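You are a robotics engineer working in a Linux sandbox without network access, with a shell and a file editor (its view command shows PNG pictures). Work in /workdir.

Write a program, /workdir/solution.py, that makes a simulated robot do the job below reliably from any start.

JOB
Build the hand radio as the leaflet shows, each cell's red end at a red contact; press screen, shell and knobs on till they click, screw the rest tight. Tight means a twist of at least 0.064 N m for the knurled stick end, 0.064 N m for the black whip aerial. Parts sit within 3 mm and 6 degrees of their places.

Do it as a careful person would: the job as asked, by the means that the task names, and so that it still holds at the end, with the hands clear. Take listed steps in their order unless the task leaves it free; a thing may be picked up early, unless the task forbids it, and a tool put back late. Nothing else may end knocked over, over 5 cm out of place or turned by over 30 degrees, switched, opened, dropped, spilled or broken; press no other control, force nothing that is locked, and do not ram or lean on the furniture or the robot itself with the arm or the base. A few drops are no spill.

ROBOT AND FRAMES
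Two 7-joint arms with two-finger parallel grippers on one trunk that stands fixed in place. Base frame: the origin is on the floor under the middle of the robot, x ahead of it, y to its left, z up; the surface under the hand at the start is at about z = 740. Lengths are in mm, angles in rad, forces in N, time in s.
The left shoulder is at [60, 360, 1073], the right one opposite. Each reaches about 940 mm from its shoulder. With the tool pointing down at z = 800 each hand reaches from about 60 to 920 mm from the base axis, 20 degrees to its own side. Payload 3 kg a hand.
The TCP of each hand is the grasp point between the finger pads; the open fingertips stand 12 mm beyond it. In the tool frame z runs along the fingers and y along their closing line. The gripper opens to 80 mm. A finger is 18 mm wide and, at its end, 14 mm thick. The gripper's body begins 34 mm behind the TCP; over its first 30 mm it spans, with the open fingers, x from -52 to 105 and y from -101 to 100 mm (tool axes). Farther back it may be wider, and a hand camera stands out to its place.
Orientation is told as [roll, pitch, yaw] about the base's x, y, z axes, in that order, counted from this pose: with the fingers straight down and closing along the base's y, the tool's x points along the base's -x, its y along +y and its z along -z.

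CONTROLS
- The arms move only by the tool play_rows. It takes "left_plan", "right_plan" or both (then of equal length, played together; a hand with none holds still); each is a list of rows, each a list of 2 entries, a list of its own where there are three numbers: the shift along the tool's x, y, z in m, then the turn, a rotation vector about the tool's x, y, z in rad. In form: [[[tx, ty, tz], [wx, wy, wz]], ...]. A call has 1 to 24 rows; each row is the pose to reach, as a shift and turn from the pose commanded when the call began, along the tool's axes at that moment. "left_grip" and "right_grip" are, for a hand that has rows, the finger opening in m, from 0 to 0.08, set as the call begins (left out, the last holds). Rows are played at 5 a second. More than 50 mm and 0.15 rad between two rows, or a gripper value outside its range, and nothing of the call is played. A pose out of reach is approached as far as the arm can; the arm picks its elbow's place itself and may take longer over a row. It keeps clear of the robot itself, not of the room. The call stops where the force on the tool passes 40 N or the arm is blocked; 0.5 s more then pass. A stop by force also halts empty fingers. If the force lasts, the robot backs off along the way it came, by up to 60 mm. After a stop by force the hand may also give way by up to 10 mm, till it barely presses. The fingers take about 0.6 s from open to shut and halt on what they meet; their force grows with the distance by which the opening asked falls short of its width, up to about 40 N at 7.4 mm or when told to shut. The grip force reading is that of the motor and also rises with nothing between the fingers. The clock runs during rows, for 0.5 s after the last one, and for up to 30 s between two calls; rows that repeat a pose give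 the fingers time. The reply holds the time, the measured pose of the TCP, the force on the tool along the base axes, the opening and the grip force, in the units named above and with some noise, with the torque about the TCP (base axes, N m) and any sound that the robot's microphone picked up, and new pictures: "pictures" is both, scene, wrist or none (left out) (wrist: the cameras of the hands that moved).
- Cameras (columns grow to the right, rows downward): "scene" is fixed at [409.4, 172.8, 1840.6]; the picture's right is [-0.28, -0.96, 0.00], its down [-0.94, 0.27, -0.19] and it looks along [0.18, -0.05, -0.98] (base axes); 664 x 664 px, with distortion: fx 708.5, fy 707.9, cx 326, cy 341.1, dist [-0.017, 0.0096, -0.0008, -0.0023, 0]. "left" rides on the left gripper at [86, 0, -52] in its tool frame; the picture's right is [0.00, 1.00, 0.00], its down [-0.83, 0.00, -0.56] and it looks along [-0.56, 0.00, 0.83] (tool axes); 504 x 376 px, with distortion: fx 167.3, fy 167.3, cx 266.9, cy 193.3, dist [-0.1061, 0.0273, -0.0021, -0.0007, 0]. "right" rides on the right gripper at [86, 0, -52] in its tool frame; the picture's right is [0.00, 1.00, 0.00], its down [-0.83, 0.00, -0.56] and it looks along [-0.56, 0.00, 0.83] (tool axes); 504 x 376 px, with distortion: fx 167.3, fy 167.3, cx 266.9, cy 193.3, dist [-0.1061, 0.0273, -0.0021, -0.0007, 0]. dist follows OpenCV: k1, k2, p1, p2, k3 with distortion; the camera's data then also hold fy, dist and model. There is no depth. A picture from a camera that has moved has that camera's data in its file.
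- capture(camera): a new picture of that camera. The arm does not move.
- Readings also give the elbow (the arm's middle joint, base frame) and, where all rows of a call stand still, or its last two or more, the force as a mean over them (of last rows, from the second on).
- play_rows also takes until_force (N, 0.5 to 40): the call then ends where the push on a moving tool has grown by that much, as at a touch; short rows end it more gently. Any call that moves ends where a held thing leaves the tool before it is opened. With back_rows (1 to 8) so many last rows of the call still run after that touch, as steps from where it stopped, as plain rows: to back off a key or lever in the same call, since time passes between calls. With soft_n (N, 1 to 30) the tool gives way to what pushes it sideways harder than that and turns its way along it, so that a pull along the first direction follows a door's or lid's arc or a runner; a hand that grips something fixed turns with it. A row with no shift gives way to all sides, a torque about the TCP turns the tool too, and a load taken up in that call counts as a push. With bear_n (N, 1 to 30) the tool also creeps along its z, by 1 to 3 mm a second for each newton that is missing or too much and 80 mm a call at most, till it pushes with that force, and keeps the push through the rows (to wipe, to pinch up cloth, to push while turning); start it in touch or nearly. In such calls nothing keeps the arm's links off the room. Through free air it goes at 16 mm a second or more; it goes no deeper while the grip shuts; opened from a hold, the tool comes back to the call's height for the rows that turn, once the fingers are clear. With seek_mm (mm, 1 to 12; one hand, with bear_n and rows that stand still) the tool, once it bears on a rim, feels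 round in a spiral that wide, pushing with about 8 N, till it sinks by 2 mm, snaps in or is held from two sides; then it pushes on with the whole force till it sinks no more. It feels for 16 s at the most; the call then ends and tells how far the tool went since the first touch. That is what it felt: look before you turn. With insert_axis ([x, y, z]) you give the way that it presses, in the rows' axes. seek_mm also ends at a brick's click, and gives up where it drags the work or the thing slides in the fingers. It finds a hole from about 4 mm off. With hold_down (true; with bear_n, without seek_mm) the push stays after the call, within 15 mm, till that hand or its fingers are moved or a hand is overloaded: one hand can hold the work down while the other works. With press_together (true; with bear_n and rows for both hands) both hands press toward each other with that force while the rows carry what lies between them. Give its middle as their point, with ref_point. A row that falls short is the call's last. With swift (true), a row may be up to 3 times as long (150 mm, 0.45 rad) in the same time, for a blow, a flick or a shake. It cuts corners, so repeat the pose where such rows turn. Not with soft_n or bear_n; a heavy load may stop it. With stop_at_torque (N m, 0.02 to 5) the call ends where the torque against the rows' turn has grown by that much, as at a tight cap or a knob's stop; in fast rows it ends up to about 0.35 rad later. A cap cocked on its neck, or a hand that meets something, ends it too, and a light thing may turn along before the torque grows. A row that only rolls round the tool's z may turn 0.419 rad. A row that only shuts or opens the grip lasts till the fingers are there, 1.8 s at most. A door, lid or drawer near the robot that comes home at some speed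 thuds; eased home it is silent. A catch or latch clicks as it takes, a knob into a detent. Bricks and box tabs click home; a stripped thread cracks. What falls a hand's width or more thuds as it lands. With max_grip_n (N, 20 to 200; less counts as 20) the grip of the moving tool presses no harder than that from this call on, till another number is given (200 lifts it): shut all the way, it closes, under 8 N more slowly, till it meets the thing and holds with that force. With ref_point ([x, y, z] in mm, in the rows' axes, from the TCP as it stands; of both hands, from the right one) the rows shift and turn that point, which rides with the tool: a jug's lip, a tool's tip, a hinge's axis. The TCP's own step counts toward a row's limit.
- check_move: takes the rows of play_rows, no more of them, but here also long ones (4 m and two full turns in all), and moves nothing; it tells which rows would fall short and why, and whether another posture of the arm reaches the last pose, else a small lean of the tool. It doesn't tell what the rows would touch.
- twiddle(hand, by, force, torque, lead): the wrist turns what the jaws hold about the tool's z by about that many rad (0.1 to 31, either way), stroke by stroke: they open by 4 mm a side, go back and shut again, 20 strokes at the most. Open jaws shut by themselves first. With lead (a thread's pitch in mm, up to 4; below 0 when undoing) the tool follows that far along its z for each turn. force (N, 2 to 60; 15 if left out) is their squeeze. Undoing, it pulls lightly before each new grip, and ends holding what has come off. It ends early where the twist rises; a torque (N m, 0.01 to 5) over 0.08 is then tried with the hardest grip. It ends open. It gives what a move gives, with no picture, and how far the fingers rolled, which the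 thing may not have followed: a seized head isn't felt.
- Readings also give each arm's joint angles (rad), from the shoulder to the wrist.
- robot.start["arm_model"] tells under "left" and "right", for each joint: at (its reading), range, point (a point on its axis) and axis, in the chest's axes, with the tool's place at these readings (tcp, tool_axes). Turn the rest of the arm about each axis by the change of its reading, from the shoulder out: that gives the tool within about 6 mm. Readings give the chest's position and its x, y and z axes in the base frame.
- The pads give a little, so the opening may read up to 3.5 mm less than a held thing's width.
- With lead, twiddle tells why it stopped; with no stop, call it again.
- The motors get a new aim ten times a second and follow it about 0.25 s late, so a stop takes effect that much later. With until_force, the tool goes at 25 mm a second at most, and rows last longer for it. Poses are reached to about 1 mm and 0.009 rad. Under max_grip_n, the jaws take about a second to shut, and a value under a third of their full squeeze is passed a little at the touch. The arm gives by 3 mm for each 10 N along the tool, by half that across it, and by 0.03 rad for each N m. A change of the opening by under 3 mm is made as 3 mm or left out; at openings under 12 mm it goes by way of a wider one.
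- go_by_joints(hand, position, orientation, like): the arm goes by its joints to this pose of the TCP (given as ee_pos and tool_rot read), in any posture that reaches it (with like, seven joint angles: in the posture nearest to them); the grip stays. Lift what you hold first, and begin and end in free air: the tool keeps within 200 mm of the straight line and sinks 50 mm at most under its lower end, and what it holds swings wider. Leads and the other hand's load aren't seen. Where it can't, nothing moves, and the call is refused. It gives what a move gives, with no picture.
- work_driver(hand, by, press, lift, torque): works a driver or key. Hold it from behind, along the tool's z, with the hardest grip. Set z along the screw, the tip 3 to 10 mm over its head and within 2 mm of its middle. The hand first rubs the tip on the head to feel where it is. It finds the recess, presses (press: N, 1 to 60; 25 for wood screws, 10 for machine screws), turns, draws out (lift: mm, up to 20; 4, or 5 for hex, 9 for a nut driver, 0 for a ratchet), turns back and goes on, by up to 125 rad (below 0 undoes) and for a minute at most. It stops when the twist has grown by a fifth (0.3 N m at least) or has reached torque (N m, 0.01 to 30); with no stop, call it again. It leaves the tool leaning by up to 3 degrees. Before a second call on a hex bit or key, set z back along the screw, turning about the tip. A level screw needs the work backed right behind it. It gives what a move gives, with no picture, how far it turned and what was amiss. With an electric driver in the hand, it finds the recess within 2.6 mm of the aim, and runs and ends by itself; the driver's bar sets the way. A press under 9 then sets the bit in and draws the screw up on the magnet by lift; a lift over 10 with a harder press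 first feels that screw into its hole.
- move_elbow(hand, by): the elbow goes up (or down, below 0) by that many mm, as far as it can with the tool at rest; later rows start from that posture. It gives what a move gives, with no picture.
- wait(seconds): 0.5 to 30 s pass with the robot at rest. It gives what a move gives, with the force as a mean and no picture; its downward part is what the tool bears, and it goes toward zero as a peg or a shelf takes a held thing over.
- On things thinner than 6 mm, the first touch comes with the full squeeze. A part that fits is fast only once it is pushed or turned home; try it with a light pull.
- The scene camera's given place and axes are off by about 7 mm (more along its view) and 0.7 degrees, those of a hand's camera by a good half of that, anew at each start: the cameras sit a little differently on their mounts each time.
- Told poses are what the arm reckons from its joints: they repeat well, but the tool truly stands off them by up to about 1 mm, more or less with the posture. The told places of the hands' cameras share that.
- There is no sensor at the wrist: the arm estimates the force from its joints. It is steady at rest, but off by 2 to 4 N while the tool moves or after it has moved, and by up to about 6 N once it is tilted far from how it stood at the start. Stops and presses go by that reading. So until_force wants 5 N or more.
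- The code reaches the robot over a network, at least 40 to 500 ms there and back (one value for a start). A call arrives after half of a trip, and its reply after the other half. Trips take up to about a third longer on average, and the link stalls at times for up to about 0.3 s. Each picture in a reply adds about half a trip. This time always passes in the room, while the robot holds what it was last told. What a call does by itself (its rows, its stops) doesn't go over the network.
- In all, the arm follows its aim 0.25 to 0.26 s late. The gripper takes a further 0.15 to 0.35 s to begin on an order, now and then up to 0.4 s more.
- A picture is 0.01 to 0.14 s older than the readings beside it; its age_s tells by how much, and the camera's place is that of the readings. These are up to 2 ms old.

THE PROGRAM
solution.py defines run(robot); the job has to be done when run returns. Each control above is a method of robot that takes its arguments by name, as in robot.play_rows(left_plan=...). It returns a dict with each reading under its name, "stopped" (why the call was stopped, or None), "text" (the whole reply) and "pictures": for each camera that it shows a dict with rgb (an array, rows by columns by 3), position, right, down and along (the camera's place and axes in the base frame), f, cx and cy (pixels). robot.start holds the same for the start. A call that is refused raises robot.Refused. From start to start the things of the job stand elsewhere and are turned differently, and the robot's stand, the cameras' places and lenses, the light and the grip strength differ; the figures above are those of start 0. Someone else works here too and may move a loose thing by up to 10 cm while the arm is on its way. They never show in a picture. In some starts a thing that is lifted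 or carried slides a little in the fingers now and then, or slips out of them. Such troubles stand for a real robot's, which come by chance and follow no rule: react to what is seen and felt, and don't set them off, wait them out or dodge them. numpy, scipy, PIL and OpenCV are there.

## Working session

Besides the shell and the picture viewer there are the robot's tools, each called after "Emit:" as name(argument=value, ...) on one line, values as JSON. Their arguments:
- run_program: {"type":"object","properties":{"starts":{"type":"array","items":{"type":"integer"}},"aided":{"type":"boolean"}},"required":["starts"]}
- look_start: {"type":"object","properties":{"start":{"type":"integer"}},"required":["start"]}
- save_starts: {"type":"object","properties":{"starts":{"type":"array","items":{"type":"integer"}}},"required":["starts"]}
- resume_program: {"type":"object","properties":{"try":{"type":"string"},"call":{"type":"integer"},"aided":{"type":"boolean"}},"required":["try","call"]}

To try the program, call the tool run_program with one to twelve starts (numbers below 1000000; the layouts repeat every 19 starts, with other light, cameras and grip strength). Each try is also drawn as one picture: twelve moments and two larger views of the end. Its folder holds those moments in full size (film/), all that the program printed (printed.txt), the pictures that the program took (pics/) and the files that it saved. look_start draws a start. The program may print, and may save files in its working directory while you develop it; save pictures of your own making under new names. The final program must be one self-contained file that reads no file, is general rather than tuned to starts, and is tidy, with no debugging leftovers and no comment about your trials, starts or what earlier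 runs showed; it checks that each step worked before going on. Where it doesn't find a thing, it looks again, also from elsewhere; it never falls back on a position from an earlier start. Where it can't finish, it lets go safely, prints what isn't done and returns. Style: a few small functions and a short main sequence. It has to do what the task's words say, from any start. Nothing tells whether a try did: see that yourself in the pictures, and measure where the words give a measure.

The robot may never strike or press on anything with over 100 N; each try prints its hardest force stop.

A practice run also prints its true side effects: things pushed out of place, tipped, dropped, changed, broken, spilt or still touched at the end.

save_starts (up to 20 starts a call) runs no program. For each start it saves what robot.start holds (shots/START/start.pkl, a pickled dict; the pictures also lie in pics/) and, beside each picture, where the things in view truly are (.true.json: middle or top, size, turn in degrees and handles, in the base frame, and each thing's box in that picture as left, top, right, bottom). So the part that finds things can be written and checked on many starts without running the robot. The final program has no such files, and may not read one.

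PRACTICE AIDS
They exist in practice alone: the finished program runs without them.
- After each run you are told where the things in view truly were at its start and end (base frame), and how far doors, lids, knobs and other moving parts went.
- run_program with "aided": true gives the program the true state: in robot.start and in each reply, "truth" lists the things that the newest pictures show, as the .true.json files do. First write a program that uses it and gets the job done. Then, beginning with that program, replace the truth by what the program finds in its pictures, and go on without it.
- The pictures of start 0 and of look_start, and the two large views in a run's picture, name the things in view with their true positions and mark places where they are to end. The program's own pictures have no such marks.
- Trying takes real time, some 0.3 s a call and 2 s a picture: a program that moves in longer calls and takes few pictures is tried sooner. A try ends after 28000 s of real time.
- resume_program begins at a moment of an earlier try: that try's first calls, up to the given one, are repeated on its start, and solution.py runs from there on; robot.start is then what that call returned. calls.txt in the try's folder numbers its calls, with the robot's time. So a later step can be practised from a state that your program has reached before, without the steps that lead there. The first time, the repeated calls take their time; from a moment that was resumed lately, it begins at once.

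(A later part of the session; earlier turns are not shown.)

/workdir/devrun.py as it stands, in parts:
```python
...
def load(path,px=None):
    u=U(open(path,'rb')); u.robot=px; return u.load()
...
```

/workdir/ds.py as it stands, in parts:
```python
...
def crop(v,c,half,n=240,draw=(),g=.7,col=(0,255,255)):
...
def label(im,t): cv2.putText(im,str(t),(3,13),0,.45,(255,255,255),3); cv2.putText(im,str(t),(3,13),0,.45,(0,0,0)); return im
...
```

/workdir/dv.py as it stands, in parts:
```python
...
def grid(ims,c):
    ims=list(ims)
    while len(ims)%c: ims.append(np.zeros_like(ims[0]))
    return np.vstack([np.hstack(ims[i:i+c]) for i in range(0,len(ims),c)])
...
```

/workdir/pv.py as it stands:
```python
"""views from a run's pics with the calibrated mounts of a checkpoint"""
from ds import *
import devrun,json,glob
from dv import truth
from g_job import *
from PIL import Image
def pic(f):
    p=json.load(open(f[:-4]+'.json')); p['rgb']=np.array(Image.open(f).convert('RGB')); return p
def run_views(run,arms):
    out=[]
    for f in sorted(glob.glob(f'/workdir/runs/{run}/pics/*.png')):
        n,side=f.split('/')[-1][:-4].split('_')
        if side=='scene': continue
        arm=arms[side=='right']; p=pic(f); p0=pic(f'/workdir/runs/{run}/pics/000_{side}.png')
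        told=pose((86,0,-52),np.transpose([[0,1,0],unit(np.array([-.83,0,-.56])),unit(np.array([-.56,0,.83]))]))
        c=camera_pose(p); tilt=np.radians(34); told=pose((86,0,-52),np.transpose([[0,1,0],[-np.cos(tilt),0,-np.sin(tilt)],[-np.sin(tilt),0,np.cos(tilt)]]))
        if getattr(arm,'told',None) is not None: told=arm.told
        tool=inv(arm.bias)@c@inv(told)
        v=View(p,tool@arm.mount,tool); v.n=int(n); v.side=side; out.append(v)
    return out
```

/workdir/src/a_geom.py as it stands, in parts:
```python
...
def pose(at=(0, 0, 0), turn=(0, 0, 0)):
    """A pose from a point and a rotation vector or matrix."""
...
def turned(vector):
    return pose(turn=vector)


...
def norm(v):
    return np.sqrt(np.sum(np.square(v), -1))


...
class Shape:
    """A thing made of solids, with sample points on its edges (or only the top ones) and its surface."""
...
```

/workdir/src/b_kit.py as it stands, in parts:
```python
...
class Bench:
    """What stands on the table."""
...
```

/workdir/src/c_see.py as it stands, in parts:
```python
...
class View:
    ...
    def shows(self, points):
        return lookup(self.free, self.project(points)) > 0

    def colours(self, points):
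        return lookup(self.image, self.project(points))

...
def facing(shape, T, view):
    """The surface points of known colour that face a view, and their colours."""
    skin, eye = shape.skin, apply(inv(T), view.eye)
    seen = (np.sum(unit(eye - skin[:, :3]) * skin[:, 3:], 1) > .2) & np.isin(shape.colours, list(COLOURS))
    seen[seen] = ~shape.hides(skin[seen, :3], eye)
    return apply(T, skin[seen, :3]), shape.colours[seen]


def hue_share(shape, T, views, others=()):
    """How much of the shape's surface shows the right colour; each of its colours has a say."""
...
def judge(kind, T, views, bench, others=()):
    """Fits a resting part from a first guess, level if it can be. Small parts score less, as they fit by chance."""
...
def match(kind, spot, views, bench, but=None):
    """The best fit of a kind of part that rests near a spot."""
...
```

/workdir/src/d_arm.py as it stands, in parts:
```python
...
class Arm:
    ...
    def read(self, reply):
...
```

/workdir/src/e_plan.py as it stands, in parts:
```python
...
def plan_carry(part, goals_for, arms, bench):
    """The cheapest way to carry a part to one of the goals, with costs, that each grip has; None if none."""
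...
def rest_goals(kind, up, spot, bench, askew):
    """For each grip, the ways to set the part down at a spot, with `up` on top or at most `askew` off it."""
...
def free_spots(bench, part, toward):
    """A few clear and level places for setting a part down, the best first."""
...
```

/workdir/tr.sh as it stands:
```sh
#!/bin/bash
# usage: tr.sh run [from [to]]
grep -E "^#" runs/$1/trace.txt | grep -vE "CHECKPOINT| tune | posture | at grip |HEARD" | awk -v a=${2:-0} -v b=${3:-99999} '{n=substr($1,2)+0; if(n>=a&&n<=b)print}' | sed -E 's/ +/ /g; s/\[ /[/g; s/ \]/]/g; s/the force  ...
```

```bash
cd /workdir; ./tr.sh 012_start2 | grep -E "plan|TROUBLE|locate|route" | head -14; for s in 2 7; do n=$(grep -m1 "TROUBLE the left" runs/012_start$s/trace.txt | cut -d' ' -f1 | tr -d '#'); grep -E "^ *#?($((n-3))|$((n-2))|$((n-1))|$n) " runs/012_start$s/trace.txt | cut -c1-420; done; for s in 3 7 8 13; do echo == $s;  ./tr.sh 012_start$s | tail -n 16 | grep -vE "plan|pick|gripped|Trace"; done
```

```text
#34 locate blue gimbal 0.544 [670.15 380.04 773.] 0.307 0
#34 plan blue gimbal left 1.02 [0. 0. 20.5] 0 0 0
#40 TROUBLE the left arm did not get to where it was sent
#51 locate blue gimbal 0.573 [698.88 130.17 773.1] 7.55 0
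#51 plan blue gimbal left 1.02 [0. 0. 20.5] 0 0 0
#73 locate stick end 0.482 [481.26 -84.78 746.35] 1.3 1.57
#76 plan stick end left 0.22 [-8.86 1.61 8.7] 0 0 1.57
#96 locate stick end 0.407 [446.46 -0.92 746.4] 1.63 1.57
#98 plan stick end left 0.212 [-9. 0.09 8.7] 0 0 1.57
#114 locate stick end 0.421 [445.84 -0. 746.38] 0.309 1.57
#116 plan stick end left 0.212 [-9. 0.09 8.7] 0 0 1.57
#132 locate stick end 0.391 [445.18 -0.73 746.34] 0.753 1.57
#134 plan stick end left 0.213 [-9. 0.07 8.7] 0 0 1.57
#146 TROUBLE the stick end could not be set the right way up
  37 t83 play_ l 2x[-0.31  0.07 45.06] {'until_force': 8} -> [670.9 379.9 770. ] F[-1.  -1.   0.7] w66.0  []
#37 at grip [ 0.11  0.67 -0.26] [ 2.   -0.   -3.64]
  38 t85 play_ l 1x[0. 0. 0.] {'pictures': 'wrist', 'max_grip_n': 45, 'left_grip': 0.0} -> [670.7 379.8 770. ] F[-0.7 -1.2  0. ] w43.2  []
#38 gripped 43.2 of 43.6 [-0.67  0.05 -0.28] 0.561
  39 t86 play_ l 2x[ -0.  -0. -45.]  -> [670.5 380.  814.3] F[-0.1  0.7 -1. ] w43.2  []
  40 t88 play_ l 15x[-426.89  -52.67   -5.54]  -> [687.8  66.  855.9] F[ 0.1 -0.4 -0.6] w20.6 stopped in row 11 (left hand): the held thing left the tool; the commanded pose is now the measured one ['heard: thud', 'stopped in row 11 (left hand): the held thing left the tool; the commanded pose is now the measured one']
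#40 HEARD thud ['heard']
#40 posture left [-0.57 -0.06  0.49  0.13 -0.44  0.05  0.1 ]
#40 TROUBLE the left arm did not get to where it was sent
  37 t89 play_ l 2x[ 0.85  0.26 45.  ] {'until_force': 8} -> [640.9 452.  764.9] F[ 1.5 -0.1  0.9] w37.6  []
#37 at grip [ 0.04 -0.15 -0.45] [ 3.   -0.   -2.32]
  38 t91 play_ l 1x[0. 0. 0.] {'pictures': 'wrist', 'max_grip_n': 45, 'left_grip': 0.0} -> [640.8 452.  764.9] F[ 1.4 -0.2  0.9] w15.1  []
#38 gripped 15.1 of 15.6 [-0.61  0.06 -0.16] 0.567
  39 t92 play_ l 2x[ -0.   0. -45.]  -> [640.5 452.5 809.3] F[ 0.8 -2.1  0. ] w15.1  []
  40 t96 play_ l 16x[ -75.5  -398.57  -14.18]  -> [708.5 131.  855.2] F[ 1.2 -1.  -0.3] w0.0 stopped in row 13 (left hand): the held thing left the tool; the commanded pose is now the measured one ['stopped in row 13 (left hand): the held thing left the tool; the commanded pose is now the measured one']
#40 TROUBLE the left arm did not get to where it was sent
== 3
#46 hold 0 [0.51 0.11 0.01] 0.297 [12. 4. 0.] 0.446 of 0.482
#50 seated sender [0.47 0.07 -0.44] [-1. 0. 14.] 0.62 0.846
#56 locate aerial 0.465 [754.11 -260.32 790.31] 5.88 0
#63 hold 0 [-0.39 0. 0.13] 0.138 [-3. 11. 0.] 0.607 of 0.64
#63 aim [-0.01 0.42 0.03] 0.732
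#66 down [0.82 0.06 8.88] [0.1 0.7 1.4] w 12.2 force
#67 seek [2.12 2.06 2.78] [-4.3 -1.3 9.5] w 12.2 None ['the right tool went since the first touch: [1.9, 1.5, -0.5]']
#69 push [2.22 1.96 2.88] [-1.5 0.4 5.6] w 12.2 None
#70 hold 0 [0.12 0.16 -0.92] 0.669 [-17. -31. 0.] 0.686 of 0.64
#72 twiddle [0.12 -0.54 1.88] [0.6 0.8 0.7] w 21.4 None ['fingers rolled: 12.008', 'strokes: 5']
#73 twiddle [-0.88 -0.44 1.58] [-0.1 0.7 0.5] w 21.2 None ['fingers rolled: 12.008', 'strokes: 6']
#74 twiddle [-0.98 -0.44 1.58] [0. 0.4 0.9] w 21.4 TORQUE ['fingers rolled: 0.733', 'strokes: 2']
#79 seated aerial [-0.22 -0.94 0.35] [-34. 12. 1.] 0.651 0.853
== 7
#67 hold 0 [-0.15 -0.18 -0.17] 0.283 [-6. -5. -1.] 0.359 of 0.269
#71 seated sender [0.4 -0.14 -0.21] [6. 10. -1.] 0.691 0.88
#77 locate aerial 0.449 [755.48 -109.77 790.22] 1.53 0
#85 hold 0 [-0.49 0.13 0.63] 0.284 [3. -3. -0.] 0.498 of 0.572
#85 aim [-0.34 -0.42 0.01] 0.891
#88 down [0.37 0.01 8.25] [-0.5 -1.3 0.9] w 12.1 force
#89 seek [0.67 0.21 2.55] [0.5 -1.7 3.3] w 12.1 sank['the right tool went since the first touch: [-0.2, 0.1, -5.0]']
#91 push [0.77 0.21 2.55] [0.1 -1.8 4.5] w 12.1 None
#92 hold 0 [-0.47 -0.01 -0.59] 0.75 [3. -34. -0.] 0.551 of 0.572
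#94 twiddle [0.97 0.11 1.65] [0.1 -0.6 -1.1] w 21.4 None ['fingers rolled: 12.008', 'strokes: 5']
#95 twiddle [0.57 1.01 0.95] [1. -1.5 0.8] w 21.4 None ['fingers rolled: 12.008', 'strokes: 5']
#96 twiddle [-0.33 0.71 1.45] [0.2 -1.1 0.6] w 21.4 TORQUE ['fingers rolled: 0.733', 'strokes: 2']
#101 seated aerial [-0.25 -0.44 1.] [-5. -0. -1.] 0.698 0.951
== 8
#43 aim [-0.3 0.17 0.01] 0.857
#46 down [0.06 -0.03 0.27] [1. -0.4 3.7] w 17.4 None
#47 push [0.16 -0.03 0.27] [0.4 -0.4 7.2] w 17.4 None
#48 hold 0 [-0.31 0.1 -0.27] 0.398 [2. 45. -1.] 0.45 of 0.53
#52 seated pot [0.48 -0.23 -0.01] [-8. 3. -5.] 0.702 0.999
#56 locate knob 0.28 [528.75 -20.83 755.6] 0.787 0
#56 bore knob 0 [0.01 -0.04]
#63 hold 0 [-0.92 0.08 0.52] 0.0659 [-1. -1. 0.] 0.553 of 0.396
#63 aim [-0.24 0.18 -0.06] 0.923
#66 down [-0.11 0.61 1.56] [1.3 0.3 2.1] w 18.9 force
#67 push [1.79 1.11 -0.54] [-2.7 -4.1 23.7] w 18.9 None ['heard: snap']
#68 hold 0 [-0.65 -0.02 -0.3] 0.596 [-1. 35. 0.] 0.558 of 0.396
#72 seated knob [1.02 0.43 -0.3] [34. 49. -1.] 0.672 0.88
== 13
#41 aim [0.11 0.48 0.03] 0.683
#44 down [-0.24 0.23 0.1] [-1.5 0.4 3.1] w 17.3 force
#45 push [0.26 0.23 0.] [-1.5 0.2 6.1] w 17.3 None
#46 hold 0 [-0.1 0.15 -0.76] 0.725 [0. 52. -3.] 0.395 of 0.526
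#50 seated pot [-0.19 0.63 0.26] [-34. 21. -8.] 0.606 1.01
#54 locate knob 0.399 [536.72 -3.31 747.15] 1.12 0
#54 bore knob 0 [-0. -0.02]
#61 hold 0 [0.3 -0.14 -0.07] 0.173 [-3. 16. 0.] 0.724 of 0.367
#61 aim [0.28 -0.01 0.04] 0.596
#64 down [0.43 -0.3 2.31] [-1.2 1.2 1.6] w 18.7 force
#65 push [2.73 -0.5 0.11] [-6.3 4.1 24.8] w 18.7 None ['heard: snap']
#66 hold 0 [0.57 0.05 -1.11] 0.613 [-1. -44. 0.] 0.579 of 0.367
#70 seated knob [-0.81 -0.26 -0.98] [4. 10. 1.] 0.55 0.868
```

```bash
cd /workdir; cat > t14.py <<'E'
from pv import *
import subprocess
def calls(run):
    return open(f'runs/{run}/calls.txt').read().split('\n')
print('\n'.join(l[:150] for l in calls('012_start15')[78:86]))
ims=[]
for s,c in ((15,(545,-239,747)),(11,(710,83,757)),(11,(446,-173,747))):
    d=devrun.load(sorted(glob.glob(f'runs/012_start{s}/ck_*donepot.pkl'))[0]); arms=d['state'][0]
    vs=[v for v in run_views(f'012_start{s}',arms) if norm(v.eye-c)<130 and v.shows(np.array(c,float))][:2]
    P=judge(KNOB,pose(c)@pose(-KNOB.shape.middle),vs,arms[0].bench); print([v.n for v in vs],P.score,P.middle,hue_share(KNOB.shape,P.T,vs),fit(KNOB.shape,P.T,vs,ON_LEVEL)[1])
    for v in vs:
        pts,_=facing(KNOB.shape,P.T,v); col=np.log(v.colours(pts)+10); print(np.percentile(col[:,0]-col[:,1],[10,50,90]),np.percentile(col[:,2]-col[:,1],[10,50,90]))
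        ims.append(label(crop(v,c,22,n=250,draw=[(KNOB.shape,P.T)],g=1),v.n))
cv2.imwrite('v/a.png',grid(ims,6))
E
python t14.py
```

```text
79 154.3 s play_rows
80 155.2 s play_rows
81 158.2 s play_rows
82 159.1 s play_rows
83 161.2 s play_rows
84 162.0 s play_rows
85 165.8 s play_rows
86 166.6 s play_rows
[102, 105] 0.12951096712777505 [ 545.6  -239.6   747.28] 0.39107088989441935 0.2944948666391368
[0.44 0.67 0.72] [-0.82 -0.71 -0.45]
[0.1  0.12 0.19] [-0.41 -0.29 -0.21]
[116, 118] 0.10520148763682884 [710.42  81.76 757.57] 0.7064052287581699 0.16241534926969145
[0.44 0.84 0.96] [-1.08 -0.67 -0.05]
[-0.22  0.86  1.  ] [-1.01 -0.6   0.32]
[91, 93] 0.32938638541309484 [ 446.56 -173.46  748.48] 0.679281045751634 0.5594804122051447
[0.33 0.39 0.46] [-0.47 -0.4  -0.32]
[0.51 0.82 1.  ] [-0.93 -0.63 -0.33]
```

View /workdir/v/a.png

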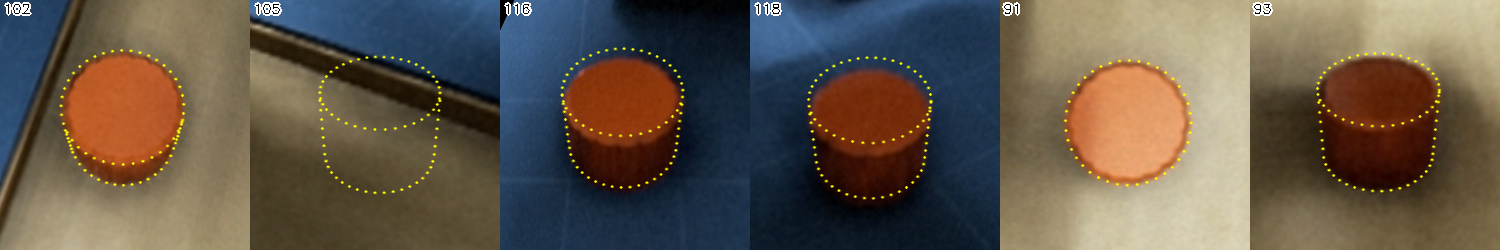

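```bash
cd /workdir; export OMP_NUM_THREADS=1; cat > t14.py <<'E'
from pv import *
import re
sets={'knob':[],'stick end':[]}
for run in glob.glob('runs/012_*'):
    run=run[5:]; cks=sorted(glob.glob(f'runs/{run}/ck_*.pkl')); 
    arms=devrun.load(cks[0])['state'][0]; allv=None
    for l in open(f'runs/{run}/trace.txt'):
        m=re.match(r'#(\d+) locate (knob|stick end) (\S+) \[(.*)\] \S+ (\S+)',l)
        if m and float(m[3])>.27:
            allv=allv or run_views(run,arms); c=np.array(m[4].split(),float); K=KNOB if m[2]=='knob' else STICK
            vs=[v for v in allv if norm(v.eye-c)<125 and v.shows(c) and hue_share(K.shape,pose(c-K.shape.middle),[v])>.3]
            vs=[v for v in vs if abs(v.tool[2,3]-c[2])>25][:2]
            if len(vs)==2:
                P=match(K,c,vs,Bench(arms[0].bench.tray))
                if P.score>.25: sets[m[2]].append((vs,P.T,arms[0].bench))
import pickle
for name,K,ds,hs in (('knob',KNOB,(19,19.4,19.8,20.2),(13.4,13.9,14.4,14.9)),('stick end',STICK,(11.2,11.6,12,12.4),(16.6,17,17.4,17.8))):
    print(name,len(sets[name]))
    for d in ds:
        row=[]
        for h in hs:
            sh=Shape(rod(d,0,h,K.shape.solids[0].colour),gap=1.6)
            row.append(np.mean([fit(sh,T,vs)[1] for vs,T,b in sets[name]]))
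        print(d,np.round(row,3).tolist())
E
python t14.py; cat > t15.py <<'E'
from pv import *
import time
d=devrun.load(glob.glob('runs/012_start2/ck_*doneblue*.pkl')[0]); arms=d['state'][0]; b=arms[0].bench
p=min((p for p in b.parts if p.kind is STICK),key=lambda p:norm(p.middle-[481,-85,746]))
for at in ((446,0),(500,0),(481,-85),(500,-250)):
  row=[]
  for yaw in range(0,360,30):
    p.T=pose((*at,746.2),Z*np.radians(yaw))@turned(Y*np.pi/2)@pose(-STICK.shape.middle)
    t=time.time(); pl=plan_carry(p,rest_goals(STICK,Z,np.array([480,60,740.]),b,.27),arms,b)
    row.append(f'{pl.arm.side[0]}{pl.cost:.1f}' if pl else '-')
  print(at,row,time.time()-t)
print(free_spots(b,p,np.array([480,0,0])))
E
python t15.py
```

```text
knob 3
19 [0.555, 0.597, 0.607, 0.586]
19.4 [0.63, 0.648, 0.6, 0.574]
19.8 [0.707, 0.726, 0.645, 0.623]
20.2 [0.691, 0.674, 0.6, 0.573]
stick end 11
11.2 [0.426, 0.418, 0.404, 0.39]
11.6 [0.427, 0.431, 0.41, 0.396]
12 [0.398, 0.395, 0.398, 0.373]
12.4 [0.376, 0.389, 0.381, 0.367]
(446, 0) ['-', '-', '-', 'r5.0', 'l4.3', '-', 'l4.0', 'l3.6', 'l3.6', '-', '-', '-'] 1.160503625869751
(500, 0) ['-', '-', '-', '-', '-', 'r4.1', 'l3.9', 'l4.0', '-', '-', '-', '-'] 0.4029548168182373
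(481, -85) ['-', 'l3.9', '-', '-', '-', 'r3.7', 'l4.0', 'l3.7', 'l4.8', 'l4.6', 'l4.0', '-'] 0.4543159008026123
(500, -250) ['-', '-', '-', '-', '-', '-', '-', '-', '-', '-', '-', '-'] 0.27446556091308594
[array([446.17,  -0.18, 740.52]), array([386.16,  11.77, 740.52]), array([398.21, -48.22, 740.52])]
```

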